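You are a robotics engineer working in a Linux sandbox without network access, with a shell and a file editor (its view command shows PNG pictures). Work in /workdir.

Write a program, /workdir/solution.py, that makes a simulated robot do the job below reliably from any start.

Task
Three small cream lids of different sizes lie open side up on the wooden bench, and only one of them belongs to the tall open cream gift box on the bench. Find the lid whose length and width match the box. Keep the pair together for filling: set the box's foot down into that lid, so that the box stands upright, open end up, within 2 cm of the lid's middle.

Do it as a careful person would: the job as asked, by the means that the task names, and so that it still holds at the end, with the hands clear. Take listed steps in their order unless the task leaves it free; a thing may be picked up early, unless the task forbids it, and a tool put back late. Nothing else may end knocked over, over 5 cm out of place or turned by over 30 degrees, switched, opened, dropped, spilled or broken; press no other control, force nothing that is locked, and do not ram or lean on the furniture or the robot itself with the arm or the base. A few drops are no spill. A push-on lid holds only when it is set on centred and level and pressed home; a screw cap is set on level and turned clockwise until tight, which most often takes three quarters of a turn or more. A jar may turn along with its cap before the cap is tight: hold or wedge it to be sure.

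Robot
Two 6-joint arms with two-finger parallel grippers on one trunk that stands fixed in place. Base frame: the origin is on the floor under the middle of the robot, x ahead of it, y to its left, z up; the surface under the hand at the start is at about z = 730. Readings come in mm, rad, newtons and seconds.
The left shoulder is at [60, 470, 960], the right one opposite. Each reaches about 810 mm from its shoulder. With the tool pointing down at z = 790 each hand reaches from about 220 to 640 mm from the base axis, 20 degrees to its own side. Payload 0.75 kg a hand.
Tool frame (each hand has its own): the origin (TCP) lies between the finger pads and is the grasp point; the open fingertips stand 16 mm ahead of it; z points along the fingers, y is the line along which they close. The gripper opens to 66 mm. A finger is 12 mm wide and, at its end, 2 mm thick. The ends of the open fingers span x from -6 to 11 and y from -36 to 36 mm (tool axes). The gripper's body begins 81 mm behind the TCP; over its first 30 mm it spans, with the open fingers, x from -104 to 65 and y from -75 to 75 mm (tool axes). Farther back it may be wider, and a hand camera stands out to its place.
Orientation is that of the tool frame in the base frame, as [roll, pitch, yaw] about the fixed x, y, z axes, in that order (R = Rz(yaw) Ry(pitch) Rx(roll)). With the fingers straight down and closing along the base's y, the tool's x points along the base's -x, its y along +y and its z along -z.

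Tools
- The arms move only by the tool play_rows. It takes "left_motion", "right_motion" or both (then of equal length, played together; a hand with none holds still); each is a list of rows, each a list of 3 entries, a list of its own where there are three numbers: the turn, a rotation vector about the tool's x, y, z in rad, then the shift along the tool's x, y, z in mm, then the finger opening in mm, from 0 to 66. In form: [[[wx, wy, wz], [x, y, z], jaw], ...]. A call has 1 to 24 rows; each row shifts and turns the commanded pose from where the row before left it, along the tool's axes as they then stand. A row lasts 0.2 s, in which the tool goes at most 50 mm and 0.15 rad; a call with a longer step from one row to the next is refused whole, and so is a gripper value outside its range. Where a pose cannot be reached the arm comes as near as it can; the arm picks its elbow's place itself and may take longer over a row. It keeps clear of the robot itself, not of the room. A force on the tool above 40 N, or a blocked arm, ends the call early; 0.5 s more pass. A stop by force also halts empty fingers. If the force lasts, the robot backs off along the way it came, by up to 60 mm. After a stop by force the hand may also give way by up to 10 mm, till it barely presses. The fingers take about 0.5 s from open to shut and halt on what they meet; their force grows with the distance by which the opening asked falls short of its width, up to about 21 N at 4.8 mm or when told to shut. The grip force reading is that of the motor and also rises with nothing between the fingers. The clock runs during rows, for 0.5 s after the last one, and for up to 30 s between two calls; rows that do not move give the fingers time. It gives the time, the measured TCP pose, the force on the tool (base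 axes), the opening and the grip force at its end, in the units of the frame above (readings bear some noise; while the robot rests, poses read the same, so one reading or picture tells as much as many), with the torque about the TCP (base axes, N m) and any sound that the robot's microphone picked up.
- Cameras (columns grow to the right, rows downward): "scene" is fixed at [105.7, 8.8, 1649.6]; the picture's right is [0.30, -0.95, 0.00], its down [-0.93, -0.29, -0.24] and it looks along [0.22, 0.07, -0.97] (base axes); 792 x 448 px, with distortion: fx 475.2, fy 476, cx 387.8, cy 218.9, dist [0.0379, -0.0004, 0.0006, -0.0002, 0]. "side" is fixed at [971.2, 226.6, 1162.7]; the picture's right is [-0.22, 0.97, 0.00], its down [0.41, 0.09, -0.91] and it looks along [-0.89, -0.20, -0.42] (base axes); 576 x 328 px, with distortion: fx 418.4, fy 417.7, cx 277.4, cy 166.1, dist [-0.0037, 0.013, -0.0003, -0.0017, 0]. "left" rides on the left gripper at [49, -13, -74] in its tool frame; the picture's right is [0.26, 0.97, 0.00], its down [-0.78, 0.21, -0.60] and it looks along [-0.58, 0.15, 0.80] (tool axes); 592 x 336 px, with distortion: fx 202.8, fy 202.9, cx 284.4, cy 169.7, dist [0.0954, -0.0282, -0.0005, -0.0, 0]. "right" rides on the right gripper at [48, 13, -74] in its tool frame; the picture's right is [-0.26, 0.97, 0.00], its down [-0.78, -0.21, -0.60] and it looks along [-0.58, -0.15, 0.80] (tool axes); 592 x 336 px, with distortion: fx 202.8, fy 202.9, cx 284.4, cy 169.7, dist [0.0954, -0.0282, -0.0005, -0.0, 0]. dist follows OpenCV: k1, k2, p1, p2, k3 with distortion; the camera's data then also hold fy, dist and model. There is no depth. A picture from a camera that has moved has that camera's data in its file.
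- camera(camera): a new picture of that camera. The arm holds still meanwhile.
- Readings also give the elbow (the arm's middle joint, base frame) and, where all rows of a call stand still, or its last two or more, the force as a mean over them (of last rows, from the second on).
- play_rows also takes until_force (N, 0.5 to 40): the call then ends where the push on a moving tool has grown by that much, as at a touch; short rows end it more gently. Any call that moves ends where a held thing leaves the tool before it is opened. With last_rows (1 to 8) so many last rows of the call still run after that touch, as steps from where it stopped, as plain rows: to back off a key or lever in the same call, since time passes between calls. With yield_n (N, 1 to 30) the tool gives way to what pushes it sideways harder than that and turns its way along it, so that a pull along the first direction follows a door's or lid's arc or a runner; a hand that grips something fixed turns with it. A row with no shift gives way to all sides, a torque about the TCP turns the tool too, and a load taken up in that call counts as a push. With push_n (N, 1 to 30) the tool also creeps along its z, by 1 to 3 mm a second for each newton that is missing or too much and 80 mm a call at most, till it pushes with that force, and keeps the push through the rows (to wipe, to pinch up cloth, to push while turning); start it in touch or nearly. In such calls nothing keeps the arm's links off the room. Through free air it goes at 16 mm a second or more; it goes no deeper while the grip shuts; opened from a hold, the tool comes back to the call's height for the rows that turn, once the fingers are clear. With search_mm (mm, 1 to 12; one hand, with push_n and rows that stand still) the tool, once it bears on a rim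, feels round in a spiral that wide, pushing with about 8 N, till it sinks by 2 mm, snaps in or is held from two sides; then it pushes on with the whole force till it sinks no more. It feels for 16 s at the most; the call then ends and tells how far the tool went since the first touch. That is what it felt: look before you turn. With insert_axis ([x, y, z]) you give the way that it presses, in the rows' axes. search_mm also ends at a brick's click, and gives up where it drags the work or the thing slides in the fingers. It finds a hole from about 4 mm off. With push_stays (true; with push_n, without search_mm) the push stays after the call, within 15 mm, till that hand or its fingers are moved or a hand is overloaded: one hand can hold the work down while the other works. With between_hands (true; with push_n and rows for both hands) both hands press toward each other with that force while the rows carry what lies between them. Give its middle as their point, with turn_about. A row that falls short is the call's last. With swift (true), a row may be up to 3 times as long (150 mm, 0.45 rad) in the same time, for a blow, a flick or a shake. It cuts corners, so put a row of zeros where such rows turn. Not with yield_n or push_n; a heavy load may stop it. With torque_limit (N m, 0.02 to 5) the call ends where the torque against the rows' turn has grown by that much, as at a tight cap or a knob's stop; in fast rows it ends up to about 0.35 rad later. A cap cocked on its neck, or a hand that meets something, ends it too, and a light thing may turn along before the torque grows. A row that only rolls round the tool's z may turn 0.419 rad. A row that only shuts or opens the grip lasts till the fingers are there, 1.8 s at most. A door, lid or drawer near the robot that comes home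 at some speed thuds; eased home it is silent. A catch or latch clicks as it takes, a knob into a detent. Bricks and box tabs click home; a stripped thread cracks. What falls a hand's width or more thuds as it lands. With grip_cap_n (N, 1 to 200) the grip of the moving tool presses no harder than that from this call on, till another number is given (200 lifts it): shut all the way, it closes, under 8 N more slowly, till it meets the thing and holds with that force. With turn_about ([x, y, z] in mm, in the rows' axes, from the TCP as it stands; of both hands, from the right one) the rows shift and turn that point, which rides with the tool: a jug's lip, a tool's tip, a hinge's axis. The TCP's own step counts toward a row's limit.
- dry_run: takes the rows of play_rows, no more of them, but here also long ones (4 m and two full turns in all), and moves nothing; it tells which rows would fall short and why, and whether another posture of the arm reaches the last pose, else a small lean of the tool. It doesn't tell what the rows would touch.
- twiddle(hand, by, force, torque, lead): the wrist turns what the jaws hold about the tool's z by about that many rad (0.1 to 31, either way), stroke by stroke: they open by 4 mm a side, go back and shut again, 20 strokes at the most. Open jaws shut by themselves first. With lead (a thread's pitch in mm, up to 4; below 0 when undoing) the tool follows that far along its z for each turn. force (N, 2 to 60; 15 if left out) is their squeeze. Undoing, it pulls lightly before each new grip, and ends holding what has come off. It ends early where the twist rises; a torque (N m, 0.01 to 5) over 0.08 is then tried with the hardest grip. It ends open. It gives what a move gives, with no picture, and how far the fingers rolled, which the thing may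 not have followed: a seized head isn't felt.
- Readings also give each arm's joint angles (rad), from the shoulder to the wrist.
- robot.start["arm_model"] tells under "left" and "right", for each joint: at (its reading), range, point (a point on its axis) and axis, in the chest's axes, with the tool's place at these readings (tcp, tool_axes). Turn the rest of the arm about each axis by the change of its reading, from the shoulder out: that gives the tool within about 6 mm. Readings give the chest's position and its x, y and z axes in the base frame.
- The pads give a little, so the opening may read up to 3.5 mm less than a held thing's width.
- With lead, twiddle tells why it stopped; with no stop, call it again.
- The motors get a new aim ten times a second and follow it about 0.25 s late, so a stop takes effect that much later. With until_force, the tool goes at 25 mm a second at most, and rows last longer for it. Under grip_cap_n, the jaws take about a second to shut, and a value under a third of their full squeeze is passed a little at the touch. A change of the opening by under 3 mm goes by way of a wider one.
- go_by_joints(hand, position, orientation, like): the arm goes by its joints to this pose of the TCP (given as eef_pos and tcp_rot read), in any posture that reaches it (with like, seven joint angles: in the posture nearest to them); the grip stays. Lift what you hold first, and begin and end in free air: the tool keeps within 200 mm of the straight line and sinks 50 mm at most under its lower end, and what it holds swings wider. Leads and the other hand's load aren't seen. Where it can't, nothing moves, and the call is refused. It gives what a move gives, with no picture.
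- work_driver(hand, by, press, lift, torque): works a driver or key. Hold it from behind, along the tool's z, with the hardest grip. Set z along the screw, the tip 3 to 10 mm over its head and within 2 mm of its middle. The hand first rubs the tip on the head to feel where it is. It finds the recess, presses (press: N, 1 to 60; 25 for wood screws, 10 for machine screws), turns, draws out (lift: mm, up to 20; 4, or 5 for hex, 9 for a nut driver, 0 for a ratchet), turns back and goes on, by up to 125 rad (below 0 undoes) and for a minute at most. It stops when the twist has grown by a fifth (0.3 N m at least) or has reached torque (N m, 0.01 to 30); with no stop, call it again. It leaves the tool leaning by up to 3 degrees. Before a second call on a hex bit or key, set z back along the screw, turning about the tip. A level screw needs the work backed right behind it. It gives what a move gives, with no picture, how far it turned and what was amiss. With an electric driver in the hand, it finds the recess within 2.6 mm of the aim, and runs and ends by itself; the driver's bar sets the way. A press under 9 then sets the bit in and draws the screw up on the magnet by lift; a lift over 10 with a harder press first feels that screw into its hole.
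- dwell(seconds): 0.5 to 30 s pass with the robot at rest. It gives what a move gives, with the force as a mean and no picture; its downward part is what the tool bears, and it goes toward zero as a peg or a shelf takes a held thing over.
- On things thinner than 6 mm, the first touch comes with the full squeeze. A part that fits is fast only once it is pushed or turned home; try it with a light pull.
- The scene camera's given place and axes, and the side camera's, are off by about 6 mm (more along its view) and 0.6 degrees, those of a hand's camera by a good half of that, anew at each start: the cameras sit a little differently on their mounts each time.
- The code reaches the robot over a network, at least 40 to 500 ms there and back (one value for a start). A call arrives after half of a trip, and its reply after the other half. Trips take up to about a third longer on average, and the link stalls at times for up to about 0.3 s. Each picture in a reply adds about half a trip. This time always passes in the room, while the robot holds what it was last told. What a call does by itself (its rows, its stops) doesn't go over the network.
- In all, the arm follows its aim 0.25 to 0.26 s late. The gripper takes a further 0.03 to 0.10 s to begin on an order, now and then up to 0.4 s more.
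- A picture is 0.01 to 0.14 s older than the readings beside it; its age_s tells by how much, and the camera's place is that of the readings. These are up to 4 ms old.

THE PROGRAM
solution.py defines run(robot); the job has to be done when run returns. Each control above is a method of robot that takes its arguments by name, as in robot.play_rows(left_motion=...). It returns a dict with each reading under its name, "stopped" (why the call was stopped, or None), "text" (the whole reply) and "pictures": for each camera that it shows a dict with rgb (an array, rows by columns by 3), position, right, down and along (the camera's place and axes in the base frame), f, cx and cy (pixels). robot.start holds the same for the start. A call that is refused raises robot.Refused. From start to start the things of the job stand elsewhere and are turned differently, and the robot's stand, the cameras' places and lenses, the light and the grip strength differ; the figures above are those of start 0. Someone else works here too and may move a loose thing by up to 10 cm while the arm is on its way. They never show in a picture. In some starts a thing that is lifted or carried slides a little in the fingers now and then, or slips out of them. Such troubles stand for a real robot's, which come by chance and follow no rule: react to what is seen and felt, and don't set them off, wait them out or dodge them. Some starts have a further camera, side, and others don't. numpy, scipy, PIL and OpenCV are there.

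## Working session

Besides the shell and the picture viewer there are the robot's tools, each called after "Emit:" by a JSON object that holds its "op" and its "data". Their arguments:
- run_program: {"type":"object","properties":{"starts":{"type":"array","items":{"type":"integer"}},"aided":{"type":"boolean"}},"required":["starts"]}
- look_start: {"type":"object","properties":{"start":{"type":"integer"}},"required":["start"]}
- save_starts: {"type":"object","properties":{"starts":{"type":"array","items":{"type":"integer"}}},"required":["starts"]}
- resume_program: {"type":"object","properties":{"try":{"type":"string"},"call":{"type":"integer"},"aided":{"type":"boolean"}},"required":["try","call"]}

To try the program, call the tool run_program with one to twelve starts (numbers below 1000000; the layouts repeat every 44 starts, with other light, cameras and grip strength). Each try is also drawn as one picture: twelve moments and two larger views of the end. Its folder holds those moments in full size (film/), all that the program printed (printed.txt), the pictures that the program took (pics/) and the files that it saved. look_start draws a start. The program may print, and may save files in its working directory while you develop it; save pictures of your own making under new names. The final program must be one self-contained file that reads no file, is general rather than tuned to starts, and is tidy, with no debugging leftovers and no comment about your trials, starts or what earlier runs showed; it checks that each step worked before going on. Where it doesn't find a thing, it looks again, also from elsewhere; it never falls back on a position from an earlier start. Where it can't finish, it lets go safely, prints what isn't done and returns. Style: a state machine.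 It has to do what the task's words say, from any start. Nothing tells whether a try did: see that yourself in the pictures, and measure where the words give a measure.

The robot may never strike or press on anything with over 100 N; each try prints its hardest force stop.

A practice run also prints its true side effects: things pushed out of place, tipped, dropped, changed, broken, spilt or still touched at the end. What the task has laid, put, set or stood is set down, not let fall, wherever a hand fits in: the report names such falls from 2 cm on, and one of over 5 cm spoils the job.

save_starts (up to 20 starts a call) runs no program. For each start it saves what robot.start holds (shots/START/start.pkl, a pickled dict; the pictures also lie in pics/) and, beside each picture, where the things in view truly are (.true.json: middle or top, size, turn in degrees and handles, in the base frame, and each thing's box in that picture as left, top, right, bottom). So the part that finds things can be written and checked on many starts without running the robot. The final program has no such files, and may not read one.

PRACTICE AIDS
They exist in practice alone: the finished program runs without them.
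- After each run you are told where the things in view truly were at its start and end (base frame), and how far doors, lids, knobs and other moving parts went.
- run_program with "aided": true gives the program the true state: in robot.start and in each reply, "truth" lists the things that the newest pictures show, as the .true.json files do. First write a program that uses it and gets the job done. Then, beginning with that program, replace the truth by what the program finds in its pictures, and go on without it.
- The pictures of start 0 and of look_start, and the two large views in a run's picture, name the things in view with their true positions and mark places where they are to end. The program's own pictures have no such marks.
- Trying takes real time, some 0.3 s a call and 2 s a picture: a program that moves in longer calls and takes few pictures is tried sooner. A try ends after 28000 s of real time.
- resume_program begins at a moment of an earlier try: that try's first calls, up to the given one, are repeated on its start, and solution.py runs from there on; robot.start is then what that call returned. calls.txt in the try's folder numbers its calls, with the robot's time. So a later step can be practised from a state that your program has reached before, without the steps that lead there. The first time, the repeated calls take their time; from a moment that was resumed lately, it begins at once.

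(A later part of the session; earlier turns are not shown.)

```bash
cd /workdir && cat src/c_fit.py src/d_arm.py
```

```text
# The pose of an open box, how much of its visible outline the picture bears
# out (0 to 1), on how many short pieces of edge, and the pose's 6 x 6 covariance.
Fit = namedtuple("Fit", "pose support pieces covariance")
PIECE = 7.0     # length in pixels of a piece of edge


def hidden_by(pose, size, eye, points, margin=2.0):
    """Which points lie in or behind a box, seen from `eye`."""
    start = apply(inv(pose), eye) - (0, 0, size[2] / 2)
    way = (points - eye) @ pose[:3, :3] + 1e-9
    low, high = (-size / 2 - margin - start) / way, (size / 2 + margin - start) / way
    enter, leave = np.minimum(low, high).max(1), np.maximum(low, high).min(1)
    return (enter < leave) & (enter < 1) & (leave > 0)


def outline(view, size, pose, blocker=None):
    """Visible pieces of an open box's edges.

    Gives their middles in the box's frame, their normals in the picture (on the
    rim, towards the opening) and their widths in pixels (0 for a plain edge).
    """
    eye = apply(inv(pose), view.eye)
    feet = np.array([[1, -1, 0], [1, 1, 0], [-1, 1, 0], [-1, -1, 0]]) * size / 2
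    normals = np.array([[1, 0, 0], [0, 1, 0], [-1, 0, 0], [0, -1, 0]])
    facing = [unit(eye - (feet[i] + feet[(i + 1) % 4]) / 2) @ normals[i] for i in range(4)]
    top, edges = size[2] * UP, []
    for i in range(4):
        a, b, inward = feet[i], feet[(i + 1) % 4], -normals[i] * BOARD / 2
        if eye[2] > size[2]:
            edges.append((a + top + inward, b + top + inward, inward))
        elif facing[i] > 0:
            edges.append((a + top, b + top, 0 * UP))
        if facing[i] > 0.08:
            edges.append((a, b, 0 * UP))
        if max(facing[i], facing[i - 1]) > 0.08:
            edges.append((a, a + top, 0 * UP))
    pieces = [np.zeros((0, 9))]
    for a, b, inward in edges:
        ends = view.project(apply(pose, [a, b]))
        count = int(np.clip(norm(ends[1] - ends[0]) / PIECE - 0.4, 0, 24))
        for t in (np.arange(count) + 0.7) / (count + 0.4):
            pieces.append([np.r_[a + t * (b - a), unit(b - a), inward]])
    points, way, inward = np.split(np.concatenate(pieces), 3, axis=1)
    pixels = view.project(apply(pose, points))
    across = unit(view.project(apply(pose, points + way)) - pixels)[:, ::-1] * (1, -1)
    width = 2 * np.sum((view.project(apply(pose, points + inward)) - pixels) * across, 1)
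    across[width < 0] *= -1
    width = np.where(abs(width) > 0.5, abs(width), 0)
    seen = view.shows(pixels, 5)
    if blocker is not None:
        seen &= ~hidden_by(*blocker, view.eye, apply(pose, points))
    return points[seen], across[seen], width[seen]


def edge_offsets(view, pixels, across, width, reach):
    """How far along its normal the picture has each piece, how clearly, and if it is unhidden."""
    steps = np.arange(-reach, reach + 0.01, 0.25)
    along = across[:, ::-1] * (1, -1)

    def colours(side):
        line = pixels[:, None] + (steps + side[:, None])[..., None] * across[:, None]
        return np.mean([view.sample(line + t * along[:, None]) for t in np.arange(-3, 4)], 0)

    half = np.maximum(width / 2, 0.7)
    outer, outer_rim, inner_rim, inner = (colours(s) for s in
                                          (-half - 0.7, 0.7 - half, half - 0.7, half + 0.7))
    level = (outer + outer_rim + inner_rim + inner).mean(1, keepdims=True) / 4
    rise, fall = (outer_rim - outer) / level, (inner_rim - inner) / level
    rim = rise @ (0, 0.7, 0.3) + fall @ (0.7, 0.6, -0.3)
    change = (inner - outer) / level
    step = np.hypot(change[..., 1], 1.5 * (change[..., 0] - change[..., 2]))
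    lit = np.where(width[:, None] > 0, outer_rim[..., 0], np.minimum(outer, inner)[..., 0]) > view.black
    strength = np.where(width[:, None] > 0, rim, 0.6 * step)
    peak = np.zeros_like(lit)
    peak[:, 1:-1] = (strength[:, 1:-1] >= strength[:, :-2]) & (strength[:, 1:-1] > strength[:, 2:])
    merit = peak * lit * np.sqrt(strength.clip(0, 0.3)) * np.exp(-0.5 * (steps / reach) ** 2)
    rows, best = np.arange(len(pixels)), merit.argmax(1).clip(1, len(steps) - 2)
    before, at, after = (strength[rows, best + k] for k in (-1, 0, 1))
    offset = steps[best] + np.clip(0.125 * (before - after) / (before - 2 * at + after - 1e-9), -0.2, 0.2)
    clarity = np.clip((at - 0.015) / 0.05, 0, 1) * (merit.max(1) > 0)
    return offset, clarity, lit[:, len(steps) // 2] | (clarity > 0)


def fit_box(view, size, guess, pivot, spread, blocker=None, start=None, reaches=(4, 3, 2, 1.5)):
    """Fits an open box to the picture's edges, beginning at `start`.

    `spread` tells how far it may differ from `guess`: three turns about `pivot`, three shifts.
    """
    def pose_at(x):
        return shift(*x[3:]) @ turn_about(pivot, rot(x[:3])) @ guess

    change = (guess if start is None else start) @ inv(guess)
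    x = np.r_[rotvec(change[:3, :3]), apply(change, pivot) - pivot]
    prior = np.diag(1 / np.asarray(spread, float) ** 2)
    for reach in reaches:
        points, across, width = outline(view, size, pose_at(x), blocker)
        if len(points) < 8:
            return Fit(guess, 0.0, 0, inv(prior))
        pixels = view.project(apply(pose_at(x), points))
        offset, clarity, unhidden = edge_offsets(view, pixels, across, width, reach)

        def miss(y):
            return np.sum((view.project(apply(pose_at(y), points)) - pixels) * across, 1) - offset

        slope = np.column_stack([(miss(x + 1e-4 * e) + offset) / 1e-4 for e in np.eye(6)])
        for scale in (reach / 2, reach / 3, reach / 4):
            residual = miss(x)
            weight = clarity / (1 + (residual / scale) ** 2) ** 2 / 0.3 ** 2
            normal = slope.T @ (weight[:, None] * slope) + prior
            x = x - np.linalg.solve(normal, slope.T @ (weight * residual) + prior @ x)
    matched = np.sum(clarity * np.exp(-0.5 * (miss(x) / 0.6) ** 2))
    return Fit(pose_at(x), matched / max(unhidden.sum(), 1), matched, inv(normal))


def edge_maps(view):
    """For eight directions of the normal: how clearly (0 to 1) there is an edge near each pixel."""
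    log = np.log(cv2.GaussianBlur(view.rgb, (0, 0), 0.7))
    image = np.dstack([log[..., 1], 1.5 * (log[..., 0] - log[..., 2])])
    lit = cv2.dilate(view.rgb[..., 0], np.ones((3, 3))) > view.black
    x, y = np.meshgrid(np.arange(-5, 6), np.arange(-5, 6))
    maps = []
    for angle in np.arange(8) * np.pi / 8:
        n, t = x * np.cos(angle) + y * np.sin(angle), y * np.cos(angle) - x * np.sin(angle)
        kernel = n * np.exp(-n ** 2 / 1.2 - t ** 2 / 12)
        maps.append(norm(cv2.filter2D(image, -1, kernel / np.sum(kernel * n)), axis=-1))
    maps = np.array(maps)
    maps = np.clip((maps - 0.3 * maps.max(0) - 0.008) / 0.03, 0, 1) * lit
    return np.array([cv2.GaussianBlur(m, (0, 0), 1.0) for m in maps])


def search_box(view, size, guess, pivot, spread, blocker=None, sweep=9 * DEG):
    """As fit_box, for a box that may show up to `sweep` off the guessed line of sight."""
    points, across, _ = outline(view, size, guess, blocker)
    if len(points) < 8:
        return Fit(guess, 0.0, 0, np.diag(np.square(spread)))
    maps = edge_maps(view)
    direction = np.round(np.arctan2(across[:, 1], across[:, 0]) / (np.pi / 8)).astype(int) % 8
    middle = apply(guess, points.mean(0))
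    sight = unit(middle - view.eye)
    sideways = unit(np.cross(sight, view.pose[:3, 1]))
    angles = np.arange(-sweep, sweep, 1.5 / view.focal[0])
    grid = np.array(list(product(angles, angles)))
    swings = rot(grid @ np.array([sideways, np.cross(sight, sideways)]))
    trials = []
    for roll, nearer in product(np.array([-5, 0, 5]) * DEG, (-0.06, 0, 0.06)):
        pose = shift(*nearer * (view.eye - middle)) @ turn_about(middle, rot(roll * sight)) @ guess
        rays = apply(pose, points) - view.eye
        pixels = view.project(rays @ swings.transpose(0, 2, 1) + view.eye)
        u, v = np.round(pixels).clip(0, view.size - 1).astype(int).transpose(2, 0, 1)
        score = (maps[direction, v, u] * view.shows(pixels)).mean(1)
        score = score.reshape(len(angles), -1).astype(np.float32)
        for i in np.flatnonzero(score == cv2.dilate(score, np.ones((5, 5)))):
            trials.append((score.flat[i], i, pose))
    trials.sort(key=lambda trial: -trial[0])
    fits = [fit_box(view, size, guess, pivot, spread, blocker,
                    turn_about(view.eye, swings[i]) @ pose, reaches=(6, 4, 3, 2, 1.5))
            for _, i, pose in trials[:10]]
    return max(fits, key=lambda fit: fit.support * np.sqrt(fit.pieces))


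# A fingertip's outline in the tool frame, from the finger's inner face, and the
# shifts by which a hand's camera may sit off its given place.
FINGER = np.array([[13.9, 13.4, -9.6], [9.3, 0, 16.1], [-0.8, 0, 15.6], [-8.0, 1.3, -9.6]])
MOUNT_SHIFTS = np.array(list(product(np.arange(-11, 11.1, 1.0), repeat=3)))


def finger_votes(view, tool, opening):
    """For each shift of the camera: how well the fingertips' dark outline then fits the picture."""
    votes = np.zeros(len(MOUNT_SHIFTS))
    for side in (1, -1):
        corners = (FINGER + (0, opening / 2, 0)) * (1, side, 1)
        pixels = view.project(apply(tool, corners))
        for i in range(3):
            outward = unit(pixels[i + 1] - pixels[i])[::-1] * (1, -1)
            outward *= np.sign(outward @ (pixels[i] - pixels.mean(0)))
            edge = np.linspace(corners[i], corners[i + 1], 9)[1:-1]
            edge = view.project(apply(tool, edge - MOUNT_SHIFTS[:, None]))
            inside, outside, beyond = (view.sample(edge + d * outward)[..., 0] for d in (-1.2, 1.2, 3))
            votes += np.mean((outside - inside) / (beyond + 10) * (inside < 1.3 * view.black), 1)
    return votes


# ---------------------------------------------------------------------- arms

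UPPER_ARM, FOREARM, HAND = 306.0, 300.0, 200.0
TOOL_AXES = np.array([[0.0, 0, 1], [0, 1, 0], [-1, 0, 0]])
# Joints: base, shoulder (from upright), elbow (from straight), forearm roll, wrist bend, hand roll.
JOINT_LOW = np.array([-3.05, -1.6, 0.0, -3.05, 0.15, -3.05])
JOINT_HIGH = np.array([3.05, 1.417, 2.9, 3.05, 2.19, 3.05])
# How far a joint's aim has to lead it while its angle grows or shrinks, with the arm stretched out.
LEAD_GROWING = np.array([1, 9, 10, 2, 1, 2]) / 1000
LEAD_SHRINKING = np.array([-1, -35, -6, -2, -8, -2]) / 1000
SHOULDER = {"left": np.array([60.0, 470, 960]), "right": np.array([60.0, -470, 960])}
PARKED = np.array([0.0, -0.35, 1.9, 0, 1.5, 0])
OPEN = 66.0
GRIP_FORCE = 11.0       # N; the full squeeze would crush the box
# Balls (x, y, z, radius in the tool frame) that enclose a hand with open fingers.
HAND_BALLS = np.array([[0, 36, 2, 15], [0, -36, 2, 15], [0, 46, -32, 24], [0, -46, -32, 24],
                       [0, 56, -68, 30], [0, -56, -68, 30], [0, 66, -105, 36], [0, -66, -105, 36],
                       [0, 0, -110, 45], [0, 0, -160, 45], [-84, 0, -104, 42], [-42, 0, -125, 35],
                       [49, 0, -78, 30]], float)


def tool_pose(side, q):
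    upper = rz(q[0]) @ ry(q[1] - np.pi / 2)
    fore = upper @ ry(q[2])
    hand = fore @ rx(q[3]) @ ry(q[4]) @ rx(q[5])
    return frame(hand @ TOOL_AXES,
                 SHOULDER[side] + UPPER_ARM * upper[:, 0] + FOREARM * fore[:, 0] + HAND * hand[:, 0])


def wrist_from_shoulder(side, pose):
    return pose[:3, 3] - HAND * pose[:3, 2] - SHOULDER[side]


def joints_for(side, pose):
    """Joint angles (elbow up) for a pose; the arm is all but straight where that is too far."""
    w = wrist_from_shoulder(side, pose)
    elbow = np.arccos(np.clip((w @ w - UPPER_ARM ** 2 - FOREARM ** 2) / (2 * UPPER_ARM * FOREARM), -1, 0.985))
    base = np.arctan2(w[1], w[0])
    shoulder = (np.arctan2(np.hypot(w[0], w[1]), w[2])
                - np.arctan2(FOREARM * np.sin(elbow), UPPER_ARM + FOREARM * np.cos(elbow)))
    m = (rz(base) @ ry(shoulder + elbow - np.pi / 2)).T @ pose[:3, :3] @ TOOL_AXES.T
    return np.array([base, shoulder, elbow, np.arctan2(m[1, 0], -m[2, 0]),
                     np.arccos(np.clip(m[0, 0], -1, 1)), np.arctan2(m[0, 1], m[0, 2])])


def leeway(side, poses):
    """About how many mm the arm stays from its limits along these poses; below 0 it fails."""
    q = np.array([joints_for(side, pose) for pose in poses])
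    reach = UPPER_ARM + FOREARM - max(norm(wrist_from_shoulder(side, pose)) for pose in poses)
    return min(reach, 150 * np.min(q - JOINT_LOW), 250 * np.min(JOINT_HIGH - q))


def arm_balls(side, q):
    pose = tool_pose(side, q)
    elbow = SHOULDER[side] + UPPER_ARM * (rz(q[0]) @ ry(q[1]))[:, 2]
    links = np.linspace(elbow, pose[:3, 3] - HAND * pose[:3, 2], 7)
    return np.r_[np.c_[apply(pose, HAND_BALLS[:, :3]), HAND_BALLS[:, 3]], np.c_[links, np.full(7, 45.0)]]


def box_balls(pose):
    return np.c_[apply(pose, list(product((-25, 25), (0,), (15, 55, 95)))), np.full(6, 34.0)]


def clearance(a, b):
    return np.min(norm(a[:, None, :3] - b[None, :, :3], axis=-1) - a[:, None, 3] - b[None, :, 3])


def lowest(balls):
    return np.min(balls[:, 2] - balls[:, 3])


def line(a, b, step=20.0):
    """Poses along the straight way from a to b, without a."""
    distance, angle = gap(a, b)
    count = int(np.ceil(max(distance, 250 * angle, 1e-6) / step))
    return [blend(a, b, t) for t in np.arange(1, count + 1) / count]


class Interrupted(Exception):
    """The robot ended a move early."""


class Arm:
    """One arm. Poses given to it are true ones: it allows for what its readings are known to be off."""

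    def __init__(self, robot, side):
        self.robot, self.side = robot, side
        self.take(robot.start)
        self.aim = self.read
        self.jaw = OPEN
        self.error = np.eye(4)      # of the readings: a turn about the tool's origin and a shift
        self.trim = np.zeros(6)
        self.growing = np.ones(6, bool)
        self.mount = inv(self.read) @ View(robot.start["pictures"][side]).pose
        self.mount_votes = -0.002 * np.sum(MOUNT_SHIFTS ** 2, 1)

    def take(self, reply):
        self.read = frame(Rotation.from_euler("xyz", reply[self.side + "_tcp_rot"]).as_matrix(),
                          reply[self.side + "_eef_pos"])
        self.width = reply[self.side + "_grip_width"]

    @property
    def pose(self):
        return frame(self.error[:3, :3] @ self.read[:3, :3], self.read[:3, 3] + self.error[:3, 3])

    @property
    def joints(self):
        return joints_for(self.side, self.read)

    def as_read(self, pose):
        return frame(self.error[:3, :3].T @ pose[:3, :3], pose[:3, 3] - self.error[:3, 3])

    def joints_at(self, pose):
        return joints_for(self.side, self.as_read(pose))

    def correct(self, change):
        """Takes note that the hand truly is at `change` @ its supposed pose."""
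        true = change @ self.pose
        self.error = frame(true[:3, :3] @ self.read[:3, :3].T, true[:3, 3] - self.read[:3, 3])

    def look(self, at_fingers=False):
        """A picture from the hand's camera; the open fingers in it can tell how that sits on the hand."""
        view = View(self.robot.camera(camera=self.side)["pictures"][self.side])
        self.read = view.pose @ inv(self.mount)
        if at_fingers:
            self.mount_votes += finger_votes(view, self.read, self.width)
        view.pose = self.pose @ shift(*MOUNT_SHIFTS[self.mount_votes.argmax()]) @ self.mount
        return view

    def play(self, aims, **options):
        """Sends aims for the tool, one row each. Raises Interrupted if the robot stops early."""
        steps = [a for pair in zip([self.aim] + aims, aims) for a in line(*pair, step=35.0)]
        for first in range(0, len(steps), 24):
            rows, aim = [], self.aim
            for goal in steps[first:first + 24]:
                step, aim = inv(aim) @ goal, goal
                rows.append([rotvec(step[:3, :3]).tolist(), step[:3, 3].tolist(), float(self.jaw)])
            reply = self.robot.play_rows(**{self.side + "_motion": rows}, **options)
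            self.take(reply)
            self.aim = aim
            if reply["stopped"]:
                self.aim_anew(reply)
                raise Interrupted(f"the {self.side} arm stopped: {reply['stopped']}")

    def aim_anew(self, reply):
        """After a stop it is unknown how far the aim had got: sets it to where the tool is."""
        self.aim, self.trim = self.read, np.zeros(6)
        try:
            self.take(self.robot.go_by_joints(hand=self.side, position=reply[self.side + "_eef_pos"],
                                              orientation=reply[self.side + "_tcp_rot"]))
        except self.robot.Refused:
            pass

    def follow(self, path):
        """Follows joint angles, aiming each joint ahead by what its friction holds it back."""
        aims, last = [], self.joints
        for q in path:
            moves = abs(q - last) > 0.004
            self.growing, last = np.where(moves, q > last, self.growing), np.where(moves, q, last)
            shrinking = LEAD_SHRINKING.copy()
            shrinking[1] *= norm(wrist_from_shoulder(self.side, tool_pose(self.side, q))[:2]) / 540
            aims.append(tool_pose(self.side, q + self.trim + np.where(self.growing, LEAD_GROWING, shrinking)))
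        self.play(aims)

    def swing(self, goal):
        """Goes to joint angles, all joints together."""
        count = int(np.ceil(abs(goal - self.joints).max() / 0.06)) + 1
        self.trim = np.zeros(6)
        self.follow(np.linspace(self.joints, goal, count + 1)[1:])

    def glide(self, *goals, step=20.0):
        """Goes in straight lines through the goals, `step` mm a row."""
        goals = [self.as_read(goal) for goal in goals]
        poses = [p for pair in zip([self.read] + goals, goals) for p in line(*pair, step)]
        self.follow([joints_for(self.side, pose) for pose in poses])

    def take_up(self, target, share):
        """Aims beyond by a share of what the soft joints have left of the way to the target."""
        self.trim = np.clip(self.trim + share * (target - self.joints), -0.03, 0.03)

    def settle(self, goal, tolerance=2.0, step=20.0):
        """Glides to the goal and corrects until the readings agree with it."""
        self.glide(goal, step=step)
        target = self.joints_at(goal)
        for _ in range(4):
            distance, angle = gap(self.pose, goal)
            if max(distance, 100 * angle) < tolerance:
                break
            self.take_up(target, 0.5)
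            self.follow([target])

    def ease(self, goals, point, step, free=False):
        """Takes a point that rides with the tool along straight lines, never raising the shoulder.

        The shoulder sticks when it turns back, so the tool rather tips outward about the point.
        With `free` nothing is touched on the way, and what is left of it goes into the trim.
        """
        goals = [pose @ shift(*point) for pose in [self.read] + [self.as_read(goal) for goal in goals]]
        path = [self.joints]
        for pose in (p for pair in zip(goals, goals[1:]) for p in line(*pair, step)):
            axis = unit(np.cross(UP, pose[:3, 3] - SHOULDER[self.side]))
            for tip in np.arange(0, 4, 0.1) * DEG:
                q = joints_for(self.side, turn_about(pose[:3, 3], rot(tip * axis)) @ pose @ shift(*-point))
                if q[1] >= path[-1][1]:
                    break
            path.append(q)
        self.follow(path[1:])
        if free:
            self.take_up(path[-1], 0.5)

    def grip(self, opening):
        self.jaw = opening
        self.play([self.aim] * 4, grip_cap_n=GRIP_FORCE)
```

```bash
cd /workdir && cat src/e_plan.py
```

```text
# ------------------------------------------------------------------ planning

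# tool: the tool's pose in the box's frame. way_in: whence the tool comes, in the same frame.
Grasp = namedtuple("Grasp", "tool way_in opening width cost")
CARRY_HEIGHT = 52.0         # of the box's foot above the bench
ROLL, PITCH = 15 * DEG, 8 * DEG     # the box's tilt as its first corner goes in
INSET = 9.0                 # how far from the lid's walls that corner goes in
HOVER, ENTRY = -28.0, 5.5   # its depth under the lid's rim while it is measured, and as it goes in
# From there on: depth, distance from the walls (below 0 it drags the lid into line) and share of the tilt.
SEATING = ((6.5, -2, 0.85), (11, -5, 0.5), (19, -7, 0.1), (23, -7, 0))


def leaning(towards, lean, position):
    """A tool that points down, leaning towards a level direction, with its camera underneath."""
    z = towards * np.sin(lean) - UP * np.cos(lean)
    x = -towards * np.cos(lean) - UP * np.sin(lean)
    return frame(np.column_stack([x, np.cross(z, x), z]), position)


def all_grasps():
    """Across the box's width, leaning along it; or pinching an end wall, leaning across."""
    grasps = []
    for degrees, offset in product((-15, 0, 10, 20, 30, 40, 50, 60), (0, 12, 24)):
        tool = leaning(np.array([1.0, 0, 0]), degrees * DEG, (-offset, 0, BOX[2] - 20))
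        grasps.append(Grasp(tool, unit(UP - tool[:3, 2]), OPEN, BOX[1], (degrees / 30) ** 2 + offset / 24))
    for degrees, side in product((0, 10, 15, 20, 25, 30), (1.0, -1.0)):
        position = ((BOARD - BOX[0]) / 2, 4.5 * side, BOX[2] - 4)
        tool = leaning(np.array([0, side, 0]), degrees * DEG, position)
        grasps.append(Grasp(tool, unit(UP - tool[:3, 2]), 36.0, BOARD, 3 + (degrees / 20) ** 2))
    return grasps


def backed_off(grasp, distance):
    """The tool's pose in the box's frame when the fingertips are this far above the rim."""
    depth = BOX[2] - apply(grasp.tool, (0, 0, 16))[2]
    return shift(*grasp.way_in * (depth + distance) / grasp.way_in[2]) @ grasp.tool


def foot_corner(corner):
    return np.r_[corner * BOX[:2] / 2, 0]


def entry_pose(corner, depth, inset=INSET, tilt=1.0):
    """The box's pose in the lid's frame, with this corner of its foot lowest, `depth` under the rim."""
    place = np.r_[corner * (LID[:2] / 2 - BOARD - inset), LID[2] - depth]
    return frame(ry(tilt * corner[0] * PITCH) @ rx(-tilt * corner[1] * ROLL), place) @ shift(*-foot_corner(corner))


def lifted(pose):
    return shift(0, 0, CARRY_HEIGHT) @ pose


def best_corner(side, tool, lid):
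    """The leeway for putting the box in, and the corner to lead with: one from which the shoulder sinks."""
    options = [(-np.inf, None)]
    for corner in map(np.array, product((1, -1), repeat=2)):
        poses = [lid @ entry_pose(corner, *stage) @ tool for stage in ((HOVER,), (ENTRY,), SEATING[-1])]
        if joints_for(side, poses[2])[1] > joints_for(side, poses[1])[1] + 0.06:
            options.append((leeway(side, poses), corner))
    return max(options, key=lambda option: option[0])


def carry_leeway(side, tool, start, end):
    poses = [pose @ tool for pose in [lifted(start)] + line(lifted(start), lifted(end), 60.0) + [end]]
    rolls = np.array([joints_for(side, pose) for pose in poses])[:, [3, 5]]
    return leeway(side, poses) if abs(np.diff(rolls, axis=0)).max() < 1.2 else -1.0


def tightness(room):
    return np.inf if room < 5 else (max(45 - room, 0) / 15) ** 2


def plan_transfer(box, goal):
    """The cheapest (cost, side, grasp, box pose, goal pose) to take the box to the goal in one go."""
    best = (np.inf, None, None, None, None)
    half_turns = (np.eye(4), frame(rz(np.pi)))
    for side, grasp, first, second in product(SHOULDER, all_grasps(), half_turns, half_turns):
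        start, end = box @ first, goal @ second
        room = leeway(side, [start @ grasp.tool, start @ backed_off(grasp, 20),
                             end @ grasp.tool, end @ backed_off(grasp, 10)])
        if grasp.cost + tightness(room) >= best[0]:
            continue
        room = min(room, carry_leeway(side, grasp.tool, start, end), best_corner(side, grasp.tool, end)[0])
        rolls = [joints_for(side, pose @ grasp.tool)[5] for pose in (start, end)]
        cost = grasp.cost + tightness(room) + 0.2 * np.sum(np.square(rolls))
        if cost < best[0]:
            best = (cost, side, grasp, start, end)
    return best


def camera_pose(target, azimuth, elevation, distance, roll):
    """A hand camera's pose with the target in the upper half of the picture, clear of the fingers."""
    outward = np.array([np.cos(azimuth), np.sin(azimuth), 0])
    sight = -outward * np.cos(elevation) - UP * np.sin(elevation)
    right = unit(np.cross(UP, sight))
    axes = np.column_stack([right, np.cross(sight, right), sight]) @ rz(roll) @ rx(-20 * DEG)
    return frame(axes, target - distance * sight)


def swing_is_clear(side, start, goal, obstacles, floor):
    for q in np.linspace(start, goal, 14)[1:]:
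        balls = arm_balls(side, q)
        if lowest(balls) < floor or clearance(balls, obstacles) < 20:
            return False
    return True


def hidden_share(eye, points, balls):
    """The share of the points that the balls hide from the eye."""
    rays, centres = points - eye, balls[:, :3] - eye
    along = np.clip(unit(rays) @ centres.T, 0, norm(rays, axis=1)[:, None])
    return np.mean(np.any(norm(along[..., None] * unit(rays)[:, None] - centres, axis=-1) < balls[:, 3], 1))


def plan_watch(side, start, mount, lid, holder_balls, sights):
    """Joint angles from which this hand's camera sees the lid and the box over it, or None.

    It prefers a line of sight that differs from the given ones.
    """
    target = apply(lid, (0, 0, 30))
    points = apply(lid, list(product((-45, 45), (-22, 22), (0, 22, 55, 90))))
    obstacles = np.r_[holder_balls, box_balls(lid), box_balls(lifted(lid))]
    options = []
    for azimuth, elevation, distance in product(np.arange(36) * 10 * DEG, np.array([25, 35, 45, 55]) * DEG,
                                                (170, 195, 220, 250, 280, 320, 370, 420)):
        eye = camera_pose(target, azimuth, elevation, distance, 0)[:3, 3]
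        if norm(eye - SHOULDER[side]) < 760:
            skew = abs((azimuth - yaw_of(lid)) % (np.pi / 2) - np.pi / 4) / (np.pi / 4)
            cost = (distance / 50 + 2 * skew ** 3 + abs(elevation / DEG - 35) / 20
                    + 8 * hidden_share(eye, points, holder_balls)
                    + 24 * sum(max(unit(target - eye) @ sight - 0.5, 0) ** 2 for sight in sights))
            options.append((cost, azimuth, elevation, distance))
    for (_, *place), roll in product(sorted(options), np.array([0, 30, -30, 60, -60, 90, -90]) * DEG):
        pose = camera_pose(target, *place, roll) @ inv(mount)
        if leeway(side, [pose]) > 8:
            q = joints_for(side, pose)
            if (clearance(arm_balls(side, q), obstacles) > 35
                    and swing_is_clear(side, start, q, obstacles, BENCH_Z + 70)):
                return q
    return None
```

```bash
cd /workdir && cat src/f_job.py devtail.py
```

```text
# ------------------------------------------------------------------- the job

# How far poses may be off (three turns, three shifts): a hand from its readings,
# the box in the fingers, and a lid that lies flat on the bench.
HAND_SPREAD = np.r_[[4 * DEG] * 3, [12.0] * 3]
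SLIP_SPREAD = np.r_[[5 * DEG] * 3, [4.0] * 3]
FLAT_SPREAD = np.array([0.3 * DEG, 0.3 * DEG, 3 * DEG, 3, 3, 0.5])


def levelled(pose):
    return on_bench(*pose[:2, 3], yaw_of(pose))


def is_down(box):
    return box[2, 3] - BENCH_Z < BOARD + 7 and tilt_of(box) < 5 * DEG


def triangulate(sightings):
    """One pose from (pose, line of sight) pairs, each of which is uncertain along that line."""
    weights = [np.eye(3) - 0.98 * np.outer(sight, sight) for _, sight in sightings]
    place = np.linalg.solve(sum(weights), sum(w @ pose[:3, 3] for w, (pose, _) in zip(weights, sightings)))
    return frame(blend(sightings[0][0], sightings[-1][0], 0.5)[:3, :3], place)


def identify(view):
    """The poses of the box and of the lid that matches it; None for what the picture lacks."""
    rims = [rim for rim in find_rims(view) if rim.score > 0.7]
    boxes = [rim for rim in rims if rim.shade > 0.35 and abs(raised(view, rim, BOX[2])[1] - BOX[:2]).max() < 8]
    box, size = None, BOX[:2]
    if boxes:
        darkest = max(boxes, key=lambda rim: rim.shade)
        rims = [rim for rim in rims if norm(rim.middle - darkest.middle) > 20]
        box, size = raised(view, darkest, BOX[2])
    lids = [raised(view, rim, LID[2]) for rim in rims if rim.shade < 0.6]
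    lids = [(abs(measured - size - LID_EXCESS).max(), pose) for pose, measured in lids]
    misfit, lid = min(lids, key=lambda pair: pair[0], default=(np.inf, None))
    return box, (lid if misfit < 8 else None)


class Job:
    """A state machine: each state does one step, checks it and returns the next state."""

    def __init__(self, robot):
        self.robot = robot
        self.arms = {side: Arm(robot, side) for side in SHOULDER}
        self.holder = self.watcher = None
        self.box = self.lid = None      # where they stand; the box's place is kept while it is carried
        self.grasp = self.corner = None
        self.tool = None                # the tool's pose in the frame of the box, while it holds that
        self.trouble = None

    # ---- looking

    def overviews(self):
        for name in ("scene", "side"):
            if name in self.robot.start["pictures"]:
                yield View(self.robot.camera(camera=name)["pictures"][name])

    def sight_box(self, spread, sweep):
        """Finds the standing box in the holder's camera, which tells where that hand truly is."""
        view = self.holder.look(at_fingers=True)
        fit = search_box(view, BOX, self.box, view.eye, spread, sweep=sweep)
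        if fit.support > 0.6:
            self.holder.correct(self.box @ inv(fit.pose))
        return fit.support > 0.6

    def held(self):
        return self.holder.pose @ inv(self.tool)

    def grips(self):
        return self.tool is not None and -4 < self.holder.width - self.grasp.width < 5 and self.holder.width > 0.4

    def see_held(self):
        """Takes note of how the box sits in the fingers. Tells whether it is there."""
        view, held = self.holder.look(), self.held()
        fit = search_box(view, BOX, held, self.holder.pose[:3, 3], SLIP_SPREAD, sweep=6 * DEG)
        if fit.support > 0.5 and gap(fit.pose, held)[0] > 1.5:
            self.tool = inv(fit.pose) @ self.holder.pose
        return fit.support > 0.5 and self.grips()

    def post_watcher(self, sights):
        holder, watcher = self.holder, self.watcher
        poses = [self.lid @ entry_pose(self.corner, *stage) for stage in ((HOVER,), (ENTRY,)) + SEATING]
        balls = np.concatenate([arm_balls(holder.side, holder.joints_at(pose @ self.tool)) for pose in poses])
        q = plan_watch(watcher.side, watcher.joints, watcher.mount, self.lid, balls, sights)
        if q is not None:
            watcher.swing(q)
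            self.robot.dwell(seconds=0.5)
        return q is not None

    def sight_pair(self):
        """The held box's pose as the watcher sees it beside the lid, or None; and the line of sight."""
        view = self.watcher.look()
        lid = search_box(view, LID, self.lid, view.eye, HAND_SPREAD, (self.held(), BOX))
        if lid.support < 0.6 or lid.pieces < 10:
            return None, unit(self.lid[:3, 3] - view.eye)
        self.watcher.correct(self.lid @ inv(lid.pose))
        view.pose = self.lid @ inv(lid.pose) @ view.pose
        box = search_box(view, BOX, self.held(), self.holder.pose[:3, 3], HAND_SPREAD, (self.lid, LID))
        return box.pose if box.support > 0.55 else None, unit(box.pose[:3, 3] - view.eye)

    def track(self):
        """Checks that lid and box are where they should be, and corrects across the line of sight."""
        view, held = self.watcher.look(), self.held()
        lid = fit_box(view, LID, self.lid, self.lid[:3, 3], FLAT_SPREAD, (held, BOX))
        box = fit_box(view, BOX, held, held[:3, 3], HAND_SPREAD / 6, (self.lid, LID), reaches=(3, 2, 1.5))
        if min(lid.support, box.support) < 0.5 or gap(lid.pose, self.lid)[0] > 4:
            return False
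        sight, miss = unit(held[:3, 3] - view.eye), box.pose[:3, 3] - held[:3, 3]
        self.holder.correct(shift(*(miss - sight * (miss @ sight))))
        return True

    def seen_seated(self, guess):
        """Whether the watcher sees the box upright on the bench's level, with the lid round its foot."""
        view = self.watcher.look()
        box = search_box(view, BOX, guess, apply(guess, BOX[2] * UP), HAND_SPREAD / 2,
                         (levelled(guess), LID), 3 * DEG)
        lid = fit_box(view, LID, levelled(box.pose), box.pose[:3, 3], FLAT_SPREAD, (box.pose, BOX))
        return (box.support > 0.5 and is_down(box.pose)
                and lid.support > 0.35 and norm(lid.pose[:2, 3] - box.pose[:2, 3]) < 8)

    # ---- moving

    def lead(self, *stages, step=2.0, free=False):
        """Takes the leading corner of the box's foot through stages of entry_pose."""
        goals = [self.lid @ entry_pose(self.corner, *stage) @ self.tool for stage in stages]
        self.holder.ease(goals, apply(inv(self.tool), foot_corner(self.corner)), step, free)

    def lead_to(self, depth):
        """Takes the leading corner to this depth through free air. Tells whether it got there."""
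        for _ in range(4):
            self.lead((depth,), step=3.0, free=True)
            now, goal = (apply(pose, foot_corner(self.corner))
                         for pose in (inv(self.lid) @ self.held(), entry_pose(self.corner, depth)))
            if norm(now[:2] - goal[:2]) < 2.5 and -2.5 < now[2] - goal[2] < 1.5:
                break
        return norm(now[:2] - goal[:2]) < 5 and now[2] - goal[2] < 2.5

    def rise(self, arm):
        arm.swing(arm.joints - 0.2 * np.eye(6)[1])

    def park(self):
        for arm in (self.watcher, *self.arms.values()):
            if arm is not None and abs(arm.joints - PARKED).max() > 0.1:
                arm.swing(PARKED)

    # ---- states

    def survey(self):
        """Finds the box and the lid that matches it, with the arms out of the way."""
        self.park()
        box = lid = None
        for view in self.overviews():
            found = identify(view)
            box, lid = (new if old is None else old for old, new in zip((box, lid), found))
            if box is not None and lid is not None:
                self.box, self.lid = box, lid
                return self.plan
        self.trouble = f"the {'box' if box is None else 'matching lid'} was not found"
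        return self.survey

    def plan(self):
        _, side, grasp, box, lid = plan_transfer(self.box, self.lid)
        if side is None:
            self.trouble = "no hand can take the box to the lid"
            return self.survey
        self.grasp, self.box, self.lid = grasp, box, lid
        self.holder, self.watcher = self.arms[side], self.arms["left" if side == "right" else "right"]
        self.holder.error = self.watcher.error = np.eye(4)
        return self.approach

    def approach(self):
        """Brings the open fingers down round the box, sighting it at each stage."""
        arm, grasp = self.holder, self.grasp
        above = arm.joints_at(self.box @ backed_off(grasp, 45))
        arm.jaw = OPEN
        arm.swing(above - 0.2 * np.eye(6)[1])
        arm.swing(above)
        seen = self.sight_box(HAND_SPREAD, 11 * DEG)
        arm.jaw = grasp.opening
        for pose in (backed_off(grasp, 20), backed_off(grasp, 6), grasp.tool):
            if seen:
                arm.settle(self.box @ pose, step=10)
                seen = self.sight_box(HAND_SPREAD / 2, 5 * DEG)
        if not seen:
            self.trouble = "the box was not where it had been seen"
            return self.withdraw
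        return self.pick

    def pick(self):
        arm = self.holder
        arm.settle(self.box @ self.grasp.tool, step=8)
        arm.grip(0)
        self.tool, self.error_at_pick = inv(self.box) @ arm.pose, arm.error
        if self.grips():
            arm.settle(lifted(arm.pose), tolerance=6, step=10)
            if self.see_held():
                return self.carry
        self.trouble = "the box was not gripped"
        return self.put_back

    def carry(self):
        """Takes the box over the lid and tilts it there."""
        arm = self.holder
        room, self.corner = best_corner(arm.side, self.tool, self.lid)
        if room < 0:
            self.trouble = "the lid is out of reach with this grip"
            return self.put_back
        arm.glide(lifted(self.lid) @ self.tool, step=15)
        arm.glide(self.lid @ entry_pose(self.corner, HOVER - 8) @ self.tool, step=10)
        self.lead((HOVER,), step=3.0, free=True)
        return self.measure if self.see_held() else self.put_back

    def measure(self):
        """Finds where the box hangs over the lid, from two directions: one tells the distance poorly."""
        sightings, sights = [], []
        while len(sightings) < 2 and len(sights) < 2 + len(sightings) and self.post_watcher(sights):
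            pose, sight = self.sight_pair()
            sights.append(sight)
            if pose is not None:
                sightings.append((pose, sight))
                self.holder.correct(pose @ inv(self.held()))
        if not sightings:
            self.trouble = "the lid was not where it had been seen"
            return self.find_lid
        pose = triangulate(sightings)
        self.holder.correct(pose @ inv(self.held()))
        self.watcher.correct(shift(*(pose[:3, 3] - sightings[-1][0][:3, 3])))
        return self.enter

    def enter(self):
        """Lowers the leading corner into the lid."""
        if self.lead_to(-12) and self.see_held() and self.track() and self.lead_to(ENTRY):
            return self.seat
        self.trouble = "the box's foot did not get into the lid"
        return self.lift_out

    def seat(self):
        """Slides that corner into the lid's corner, then rights the box and lowers it."""
        self.lead(*SEATING)
        if self.see_held() and self.seen_seated(self.held()):
            return self.release
        self.trouble = "the box did not go down into the lid"
        return self.lift_out

    def release(self):
        box = self.held()
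        self.let_go(box)
        self.lid = levelled(box)
        if self.seen_seated(box):
            self.trouble = None
            return self.finish
        self.trouble = "the box did not stay seated in the lid"
        return self.survey

    def finish(self):
        self.park()
        return None

    def let_go(self, box):
        arm, self.tool = self.holder, None
        arm.grip(self.grasp.opening)
        arm.trim = np.zeros(6)
        arm.glide(shift(*box[:3, :3] @ self.grasp.way_in * 55) @ arm.pose, step=8)
        self.rise(arm)

    def withdraw(self):
        self.let_go(self.box)
        return self.survey

    def lift_out(self):
        """Lifts the box clear of the lid for another go."""
        arm = self.holder
        arm.trim = np.zeros(6)
        arm.glide(shift(0, 0, BENCH_Z + CARRY_HEIGHT - self.held()[2, 3]) @ arm.pose, step=6)
        return self.find_lid if self.see_held() else self.put_back

    def find_lid(self):
        self.watcher.swing(PARKED)
        self.holder.error = self.error_at_pick
        self.holder.glide(lifted(self.box) @ self.tool, step=15)
        for view in self.overviews():
            lid = identify(view)[1]
            if lid is not None:
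                self.lid = facing_like(lid, self.lid)
                return self.carry
        return self.put_back

    def put_back(self):
        """Stands the box, if it is in the fingers, where it came from."""
        if self.grips():
            self.watcher.swing(PARKED)
            self.holder.error = self.error_at_pick
            self.holder.glide(lifted(self.box) @ self.tool, step=15)
            self.holder.settle(shift(0, 0, 8) @ self.box @ self.tool, step=8)
            self.holder.glide(shift(0, 0, -3) @ self.box @ self.tool, step=3)
        return self.withdraw

    def recover(self):
        return self.lift_out if self.grips() else self.withdraw


def run(robot):
    job = Job(robot)
    state, visits = job.survey, Counter()
    while state:
        visits[state] += 1
        if visits[state] > 4:
            break
        try:
            state = state()
        except Interrupted as stop:
            job.trouble, state = str(stop), job.recover
    print("Done: the box stands in its lid." if job.trouble is None else f"Not done: {job.trouble}.")

# ======================= DEV LOGGING =======================
import sys, pickle, time, io
sys.path.insert(0,'/workdir')
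import dbg
np.set_printoptions(precision=1,suppress=True,linewidth=200)
_S=globals(); _LOG=[]; _IMS=[0]; _state=['']; _n=[0]; _T=[None,None]; _OUT=[]; _depth=[0]
def _p(*a):
    b=io.StringIO(); print(*a,file=b); _OUT.append(b.getvalue())
def _logged(fn):
    def g(view,size,guess,pivot,spread,blocker=None,*a,**k):
        _depth[0]+=1; f=fn(view,size,guess,pivot,spread,blocker,*a,**k); _depth[0]-=1
        if _depth[0]: return f
        C=f.pose@inv(guess); c=guess[:3,3]
        _p(f"   fit#{_IMS[0]} {'box' if size[2]>50 else 'lid'} sup {f.support:.2f} n {f.pieces:.0f} d",apply(C,c)-c,rotvec(C[:3,:3])/DEG)
        _LOG.append(dict(kind='fit',fn=fn.__name__,state=_state[0],rgb=(view.rgb-15).astype(np.uint8),view={k:v for k,v in view.__dict__.items() if k!='rgb'},pose=view.pose.copy(),args=(size,guess,pivot,spread,blocker,a,k),fit=tuple(f),call=_n[0]))
        try:
            im=dbg.overlay(_S,view,[(size,guess,blocker,(255,0,0)),(size,f.pose,blocker,(0,0,255))],pad=30).copy()
            cv2.putText(im,f'{_IMS[0]} {_state[0]} {f.support:.2f}',(5,22),0,0.8,(0,255,0),2)
            cv2.imwrite(f'fit{_IMS[0]:02d}.jpg',im)
        except Exception: cv2.imwrite(f'fit{_IMS[0]:02d}.jpg',(view.rgb-15).astype(np.uint8)[:,:,::-1])
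        _IMS[0]+=1
        return f
    return g
search_box=_logged(search_box); fit_box=_logged(fit_box)
class _Robot:
    def __init__(s,r):
        s.r=r; s.start=r.start; s.Refused=r.Refused
        _LOG.append(dict(kind='start',call=0,state='',reply={a:b for a,b in r.start.items() if a!='pictures'})); _p('   cameras',list(r.start['pictures']))
    def __getattr__(s,name):
        f=getattr(s.r,name)
        def g(**k):
            r=f(**k); _n[0]+=1
            _LOG.append(dict(kind=name,state=_state[0],args=k,call=_n[0],reply={a:b for a,b in r.items() if a not in('pictures',)}))
            if name=='camera' and k['camera'] in('scene','side'): _LOG[-1]['picture']=r['pictures'][k['camera']]
            if r.get('stopped'): _p('   STOPPED call',_n[0],name,r['stopped'])
            if r.get('heard'): _p('   HEARD call',_n[0],r['heard'])
            if name=='camera' and 'truth' in r:
                t={x['name'][10:]:x for x in r['truth'] if x['name'].startswith('wide')}
                u=' '.join(f"{a} {np.array(x['centre']).astype(int)} {x['yaw']:.0f} t{x['tilt']} f{x['foot_top_z'][0]-730:.0f};" for a,x in t.items())
                if u!=_T[1]: _p('   truth@%d'%_n[0],u)
                _T[:]=t,u
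            return r
        return g
def _wrap(name,after):
    if not hasattr(Job,name): return
    f=getattr(Job,name)
    def g(self,*a,**k):
        r=f(self,*a,**k); after(self,r,*a); return r
    g.__name__=name; setattr(Job,name,g)
def _rel(self,what):
    if self.tool is None: _p('  ',what); return
    H=self.held(); D=inv(self.lid)@H; e=Rotation.from_matrix(D[:3,:3]).as_euler('xyz')/DEG; t=_T[0]; err=''
    if what.startswith(('measure','track')) and t and len(t)==2: err='ERR %s'%(apply(H,(0,0,56.5))-apply(self.lid,(0,0,11))-(np.array(t['box']['centre'])-t['box lid']['centre']))
    c=apply(D,foot_corner(self.corner)); _p('  ',what,'call',_n[0],'inset',LID[:2]/2-BOARD-c[:2]*self.corner,'depth %.1f'%(LID[2]-c[2]),'rpy',e,err)
for _k in ('measure','track','lead_to','seen_seated'): _wrap(_k,lambda s,r,*a,k=_k:_rel(s,f'{k} {getattr(r,"__name__",r)}'))
_wrap('sight_pair',lambda s,r:_p('   sight',r[1]*100,'eye dist',round(norm((s.watcher.pose@s.watcher.mount)[:3,3]-s.lid[:3,3]))))
_wrap('see_held',lambda s,r:_p('   in hand',r,s.tool[:3,3]-s.grasp.tool[:3,3],rotvec(s.tool[:3,:3]@s.grasp.tool[:3,:3].T)/DEG,'width',s.holder.width))
_wrap('sight_box',lambda s,r,*a:_p('   sight',r,'off grasp',(inv(s.box)@s.holder.pose)[:3,3]-s.grasp.tool[:3,3],'err',s.holder.error[:3,3],rotvec(s.holder.error[:3,:3])/DEG))
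_wrap('plan',lambda s,r:s.grasp and _p('   plan',s.holder.side,'width',s.grasp.width,'lean',round(np.arccos(-s.grasp.tool[2,2])/DEG),s.grasp.tool[:3,3],'box',s.box[:2,3],round(yaw_of(s.box)/DEG),'lid',s.lid[:2,3],round(yaw_of(s.lid)/DEG)))
def _st(name):
    f=getattr(Job,name)
    def g(self):
        _state[0]=name; _p('STATE',name,'call',_n[0],'' if self.trouble==_st.last else self.trouble); _st.last=self.trouble; _st.seq.append(name); return f(self)
    g.__name__=name; setattr(Job,name,g)
_st.last=None; _st.seq=[]
import inspect
for _k in [k for k in list(Job.__dict__) if k in 'survey plan approach pick carry measure enter seat release finish withdraw lift_out find_lid put_back recover give_up raise_box stand_up verify'.split()]: _st(_k)
_run=run
def run(robot):
    try: _run(_Robot(robot))
    finally:
        pickle.dump(_LOG,open('log.pkl','wb')); open('out.txt','w').write(''.join(_OUT)); print(' '.join(_st.seq))
```

```bash
cd /workdir && ls runs runs/011* | head -60; cat show.py ev.py jl.py | head -120
```

```text
runs:
003_start1
004_start1
004_start2
005_start1
006_start1
006_start5
007_start1
008_start0
008_start16
008_start5
008_start6
009_start1
010_start16
011_start10
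011_start5
011_start7
011_start9

runs/011_start10:
calls.txt
film
film.png
fit00.jpg
fit01.jpg
fit02.jpg
fit03.jpg
fit04.jpg
fit05.jpg
fit06.jpg
fit07.jpg
fit08.jpg
fit09.jpg
fit10.jpg
fit11.jpg
fit12.jpg
fit13.jpg
fit14.jpg
fit15.jpg
fit16.jpg
fit17.jpg
fit18.jpg
fit19.jpg
fit20.jpg
fit21.jpg
fit22.jpg
fit23.jpg
fit24.jpg
fit25.jpg
fit26.jpg
fit27.jpg
fit28.jpg
fit29.jpg
fit30.jpg
fit31.jpg
fit32.jpg
fit33.jpg
fit34.jpg
fit35.jpg
log.pkl
import sys,cv2,glob,dbg
run=glob.glob(f'/workdir/runs/{sys.argv[1]}*')[0]
ims=[cv2.imread(f'{run}/fit{int(i):02d}.jpg') for i in sys.argv[2:]]
cols=min(len(ims),4); cv2.imwrite('/workdir/v/a.png',dbg.mosaic(ims,cols,*((380,380) if cols==4 else (500,500))))
# re-fit logged watcher pictures with the current code and compare with truth
import pickle, dbg, sys, glob, numpy as np
S=dbg.parts(); globals().update(S)
np.set_printoptions(precision=1,suppress=True,linewidth=200)
def mkview(l):
    v=View.__new__(View); v.__dict__.update(l['view']); v.rgb=l['rgb'].astype(np.float32)+15; v.pose=l['pose'].copy(); return v
def pairs(run):
    L=pickle.load(open(run+'/log.pkl','rb')); tr={l['call']:l['reply'].get('truth') for l in L if l['kind']=='camera'}
    F=[l for l in L if l['kind']=='fit']
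    for i,(a,b) in enumerate(zip(F,F[1:])):
        if a['call']==b['call'] and a['args'][0][2]<50<b['args'][0][2] and tr.get(a['call']):
            T={t['name']:t for t in tr[a['call']]}
            if 'wide gift box' in T and 'wide gift box lid' in T: yield i,a,b,T['wide gift box'],T['wide gift box lid']
if __name__=='__main__':
  for run in sorted(sum([glob.glob(f'runs/{a}*') for a in sys.argv[1:]],[])):
    print(run)
    for i,a,b,tb,tl in pairs(run):
        lid=b['args'][4][0]; box=b['fit'][0]
        est=apply(box,(0,0,56.5))-apply(lid,(0,0,11)); true=np.array(tb['centre'])-tl['centre']
        eye=b['pose'][:3,3]; s=unit(apply(lid,(0,0,40))-eye); e=est-true
        dy=((yaw_of(box)-yaw_of(lid))/DEG-(tb['yaw']-tl['yaw'])+90)%180-90
        print(f"  #{i} {b['state'][:6]:6} sup {a['fit'][1]:.2f}/{a['fit'][2]:.0f} {b['fit'][1]:.2f}/{b['fit'][2]:.0f} err",e,f'along {e@s:.1f} tilt {tilt_of(box)/DEG:.1f}/{tb["tilt"]} dyaw {dy:.1f} foot {tb["foot_top_z"][0]-730:.0f} lid',tl['centre'],tl['tilt'], 'eye %s'%apply(inv(lid),eye).round() if i<8 else '')
import pickle, dbg, sys, glob, numpy as np
S=dbg.parts('a','b','c','d'); globals().update(S)
np.set_printoptions(precision=0,suppress=True,linewidth=200)
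run=glob.glob(f'runs/{sys.argv[1]}*')[0]; side=sys.argv[2]; lo,hi=map(int,sys.argv[3:5])
L=pickle.load(open(f'{run}/log.pkl','rb'))
st=pickle.load(open(f'shots/{run.split("start")[1]}/start.pkl','rb')) if L[0]['kind']!='start' else L[0]['reply']
rd=lambda r: frame(Rotation.from_euler('xyz',r[side+'_tcp_rot']).as_matrix(),r[side+'_eef_pos'])
aim=rd(st); qa0=joints_for(side,aim); qr0=qa0
for l in L:
    if l['kind']=='play_rows' and side+'_motion' in l['args']:
        for w,s,j in l['args'][side+'_motion']: aim=aim@frame(rot(w),s)
        qa=joints_for(side,aim); qr=joints_for(side,rd(l['reply']))
        if lo<=l['call']<=hi: print(l['call'],l['state'][:6],len(l['args'][side+'_motion']),'daim',1000*(qa-qa0),'dread',1000*(qr-qr0),'read-aim',1000*(qr-qa))
        qa0,qr0=qa,qr
```

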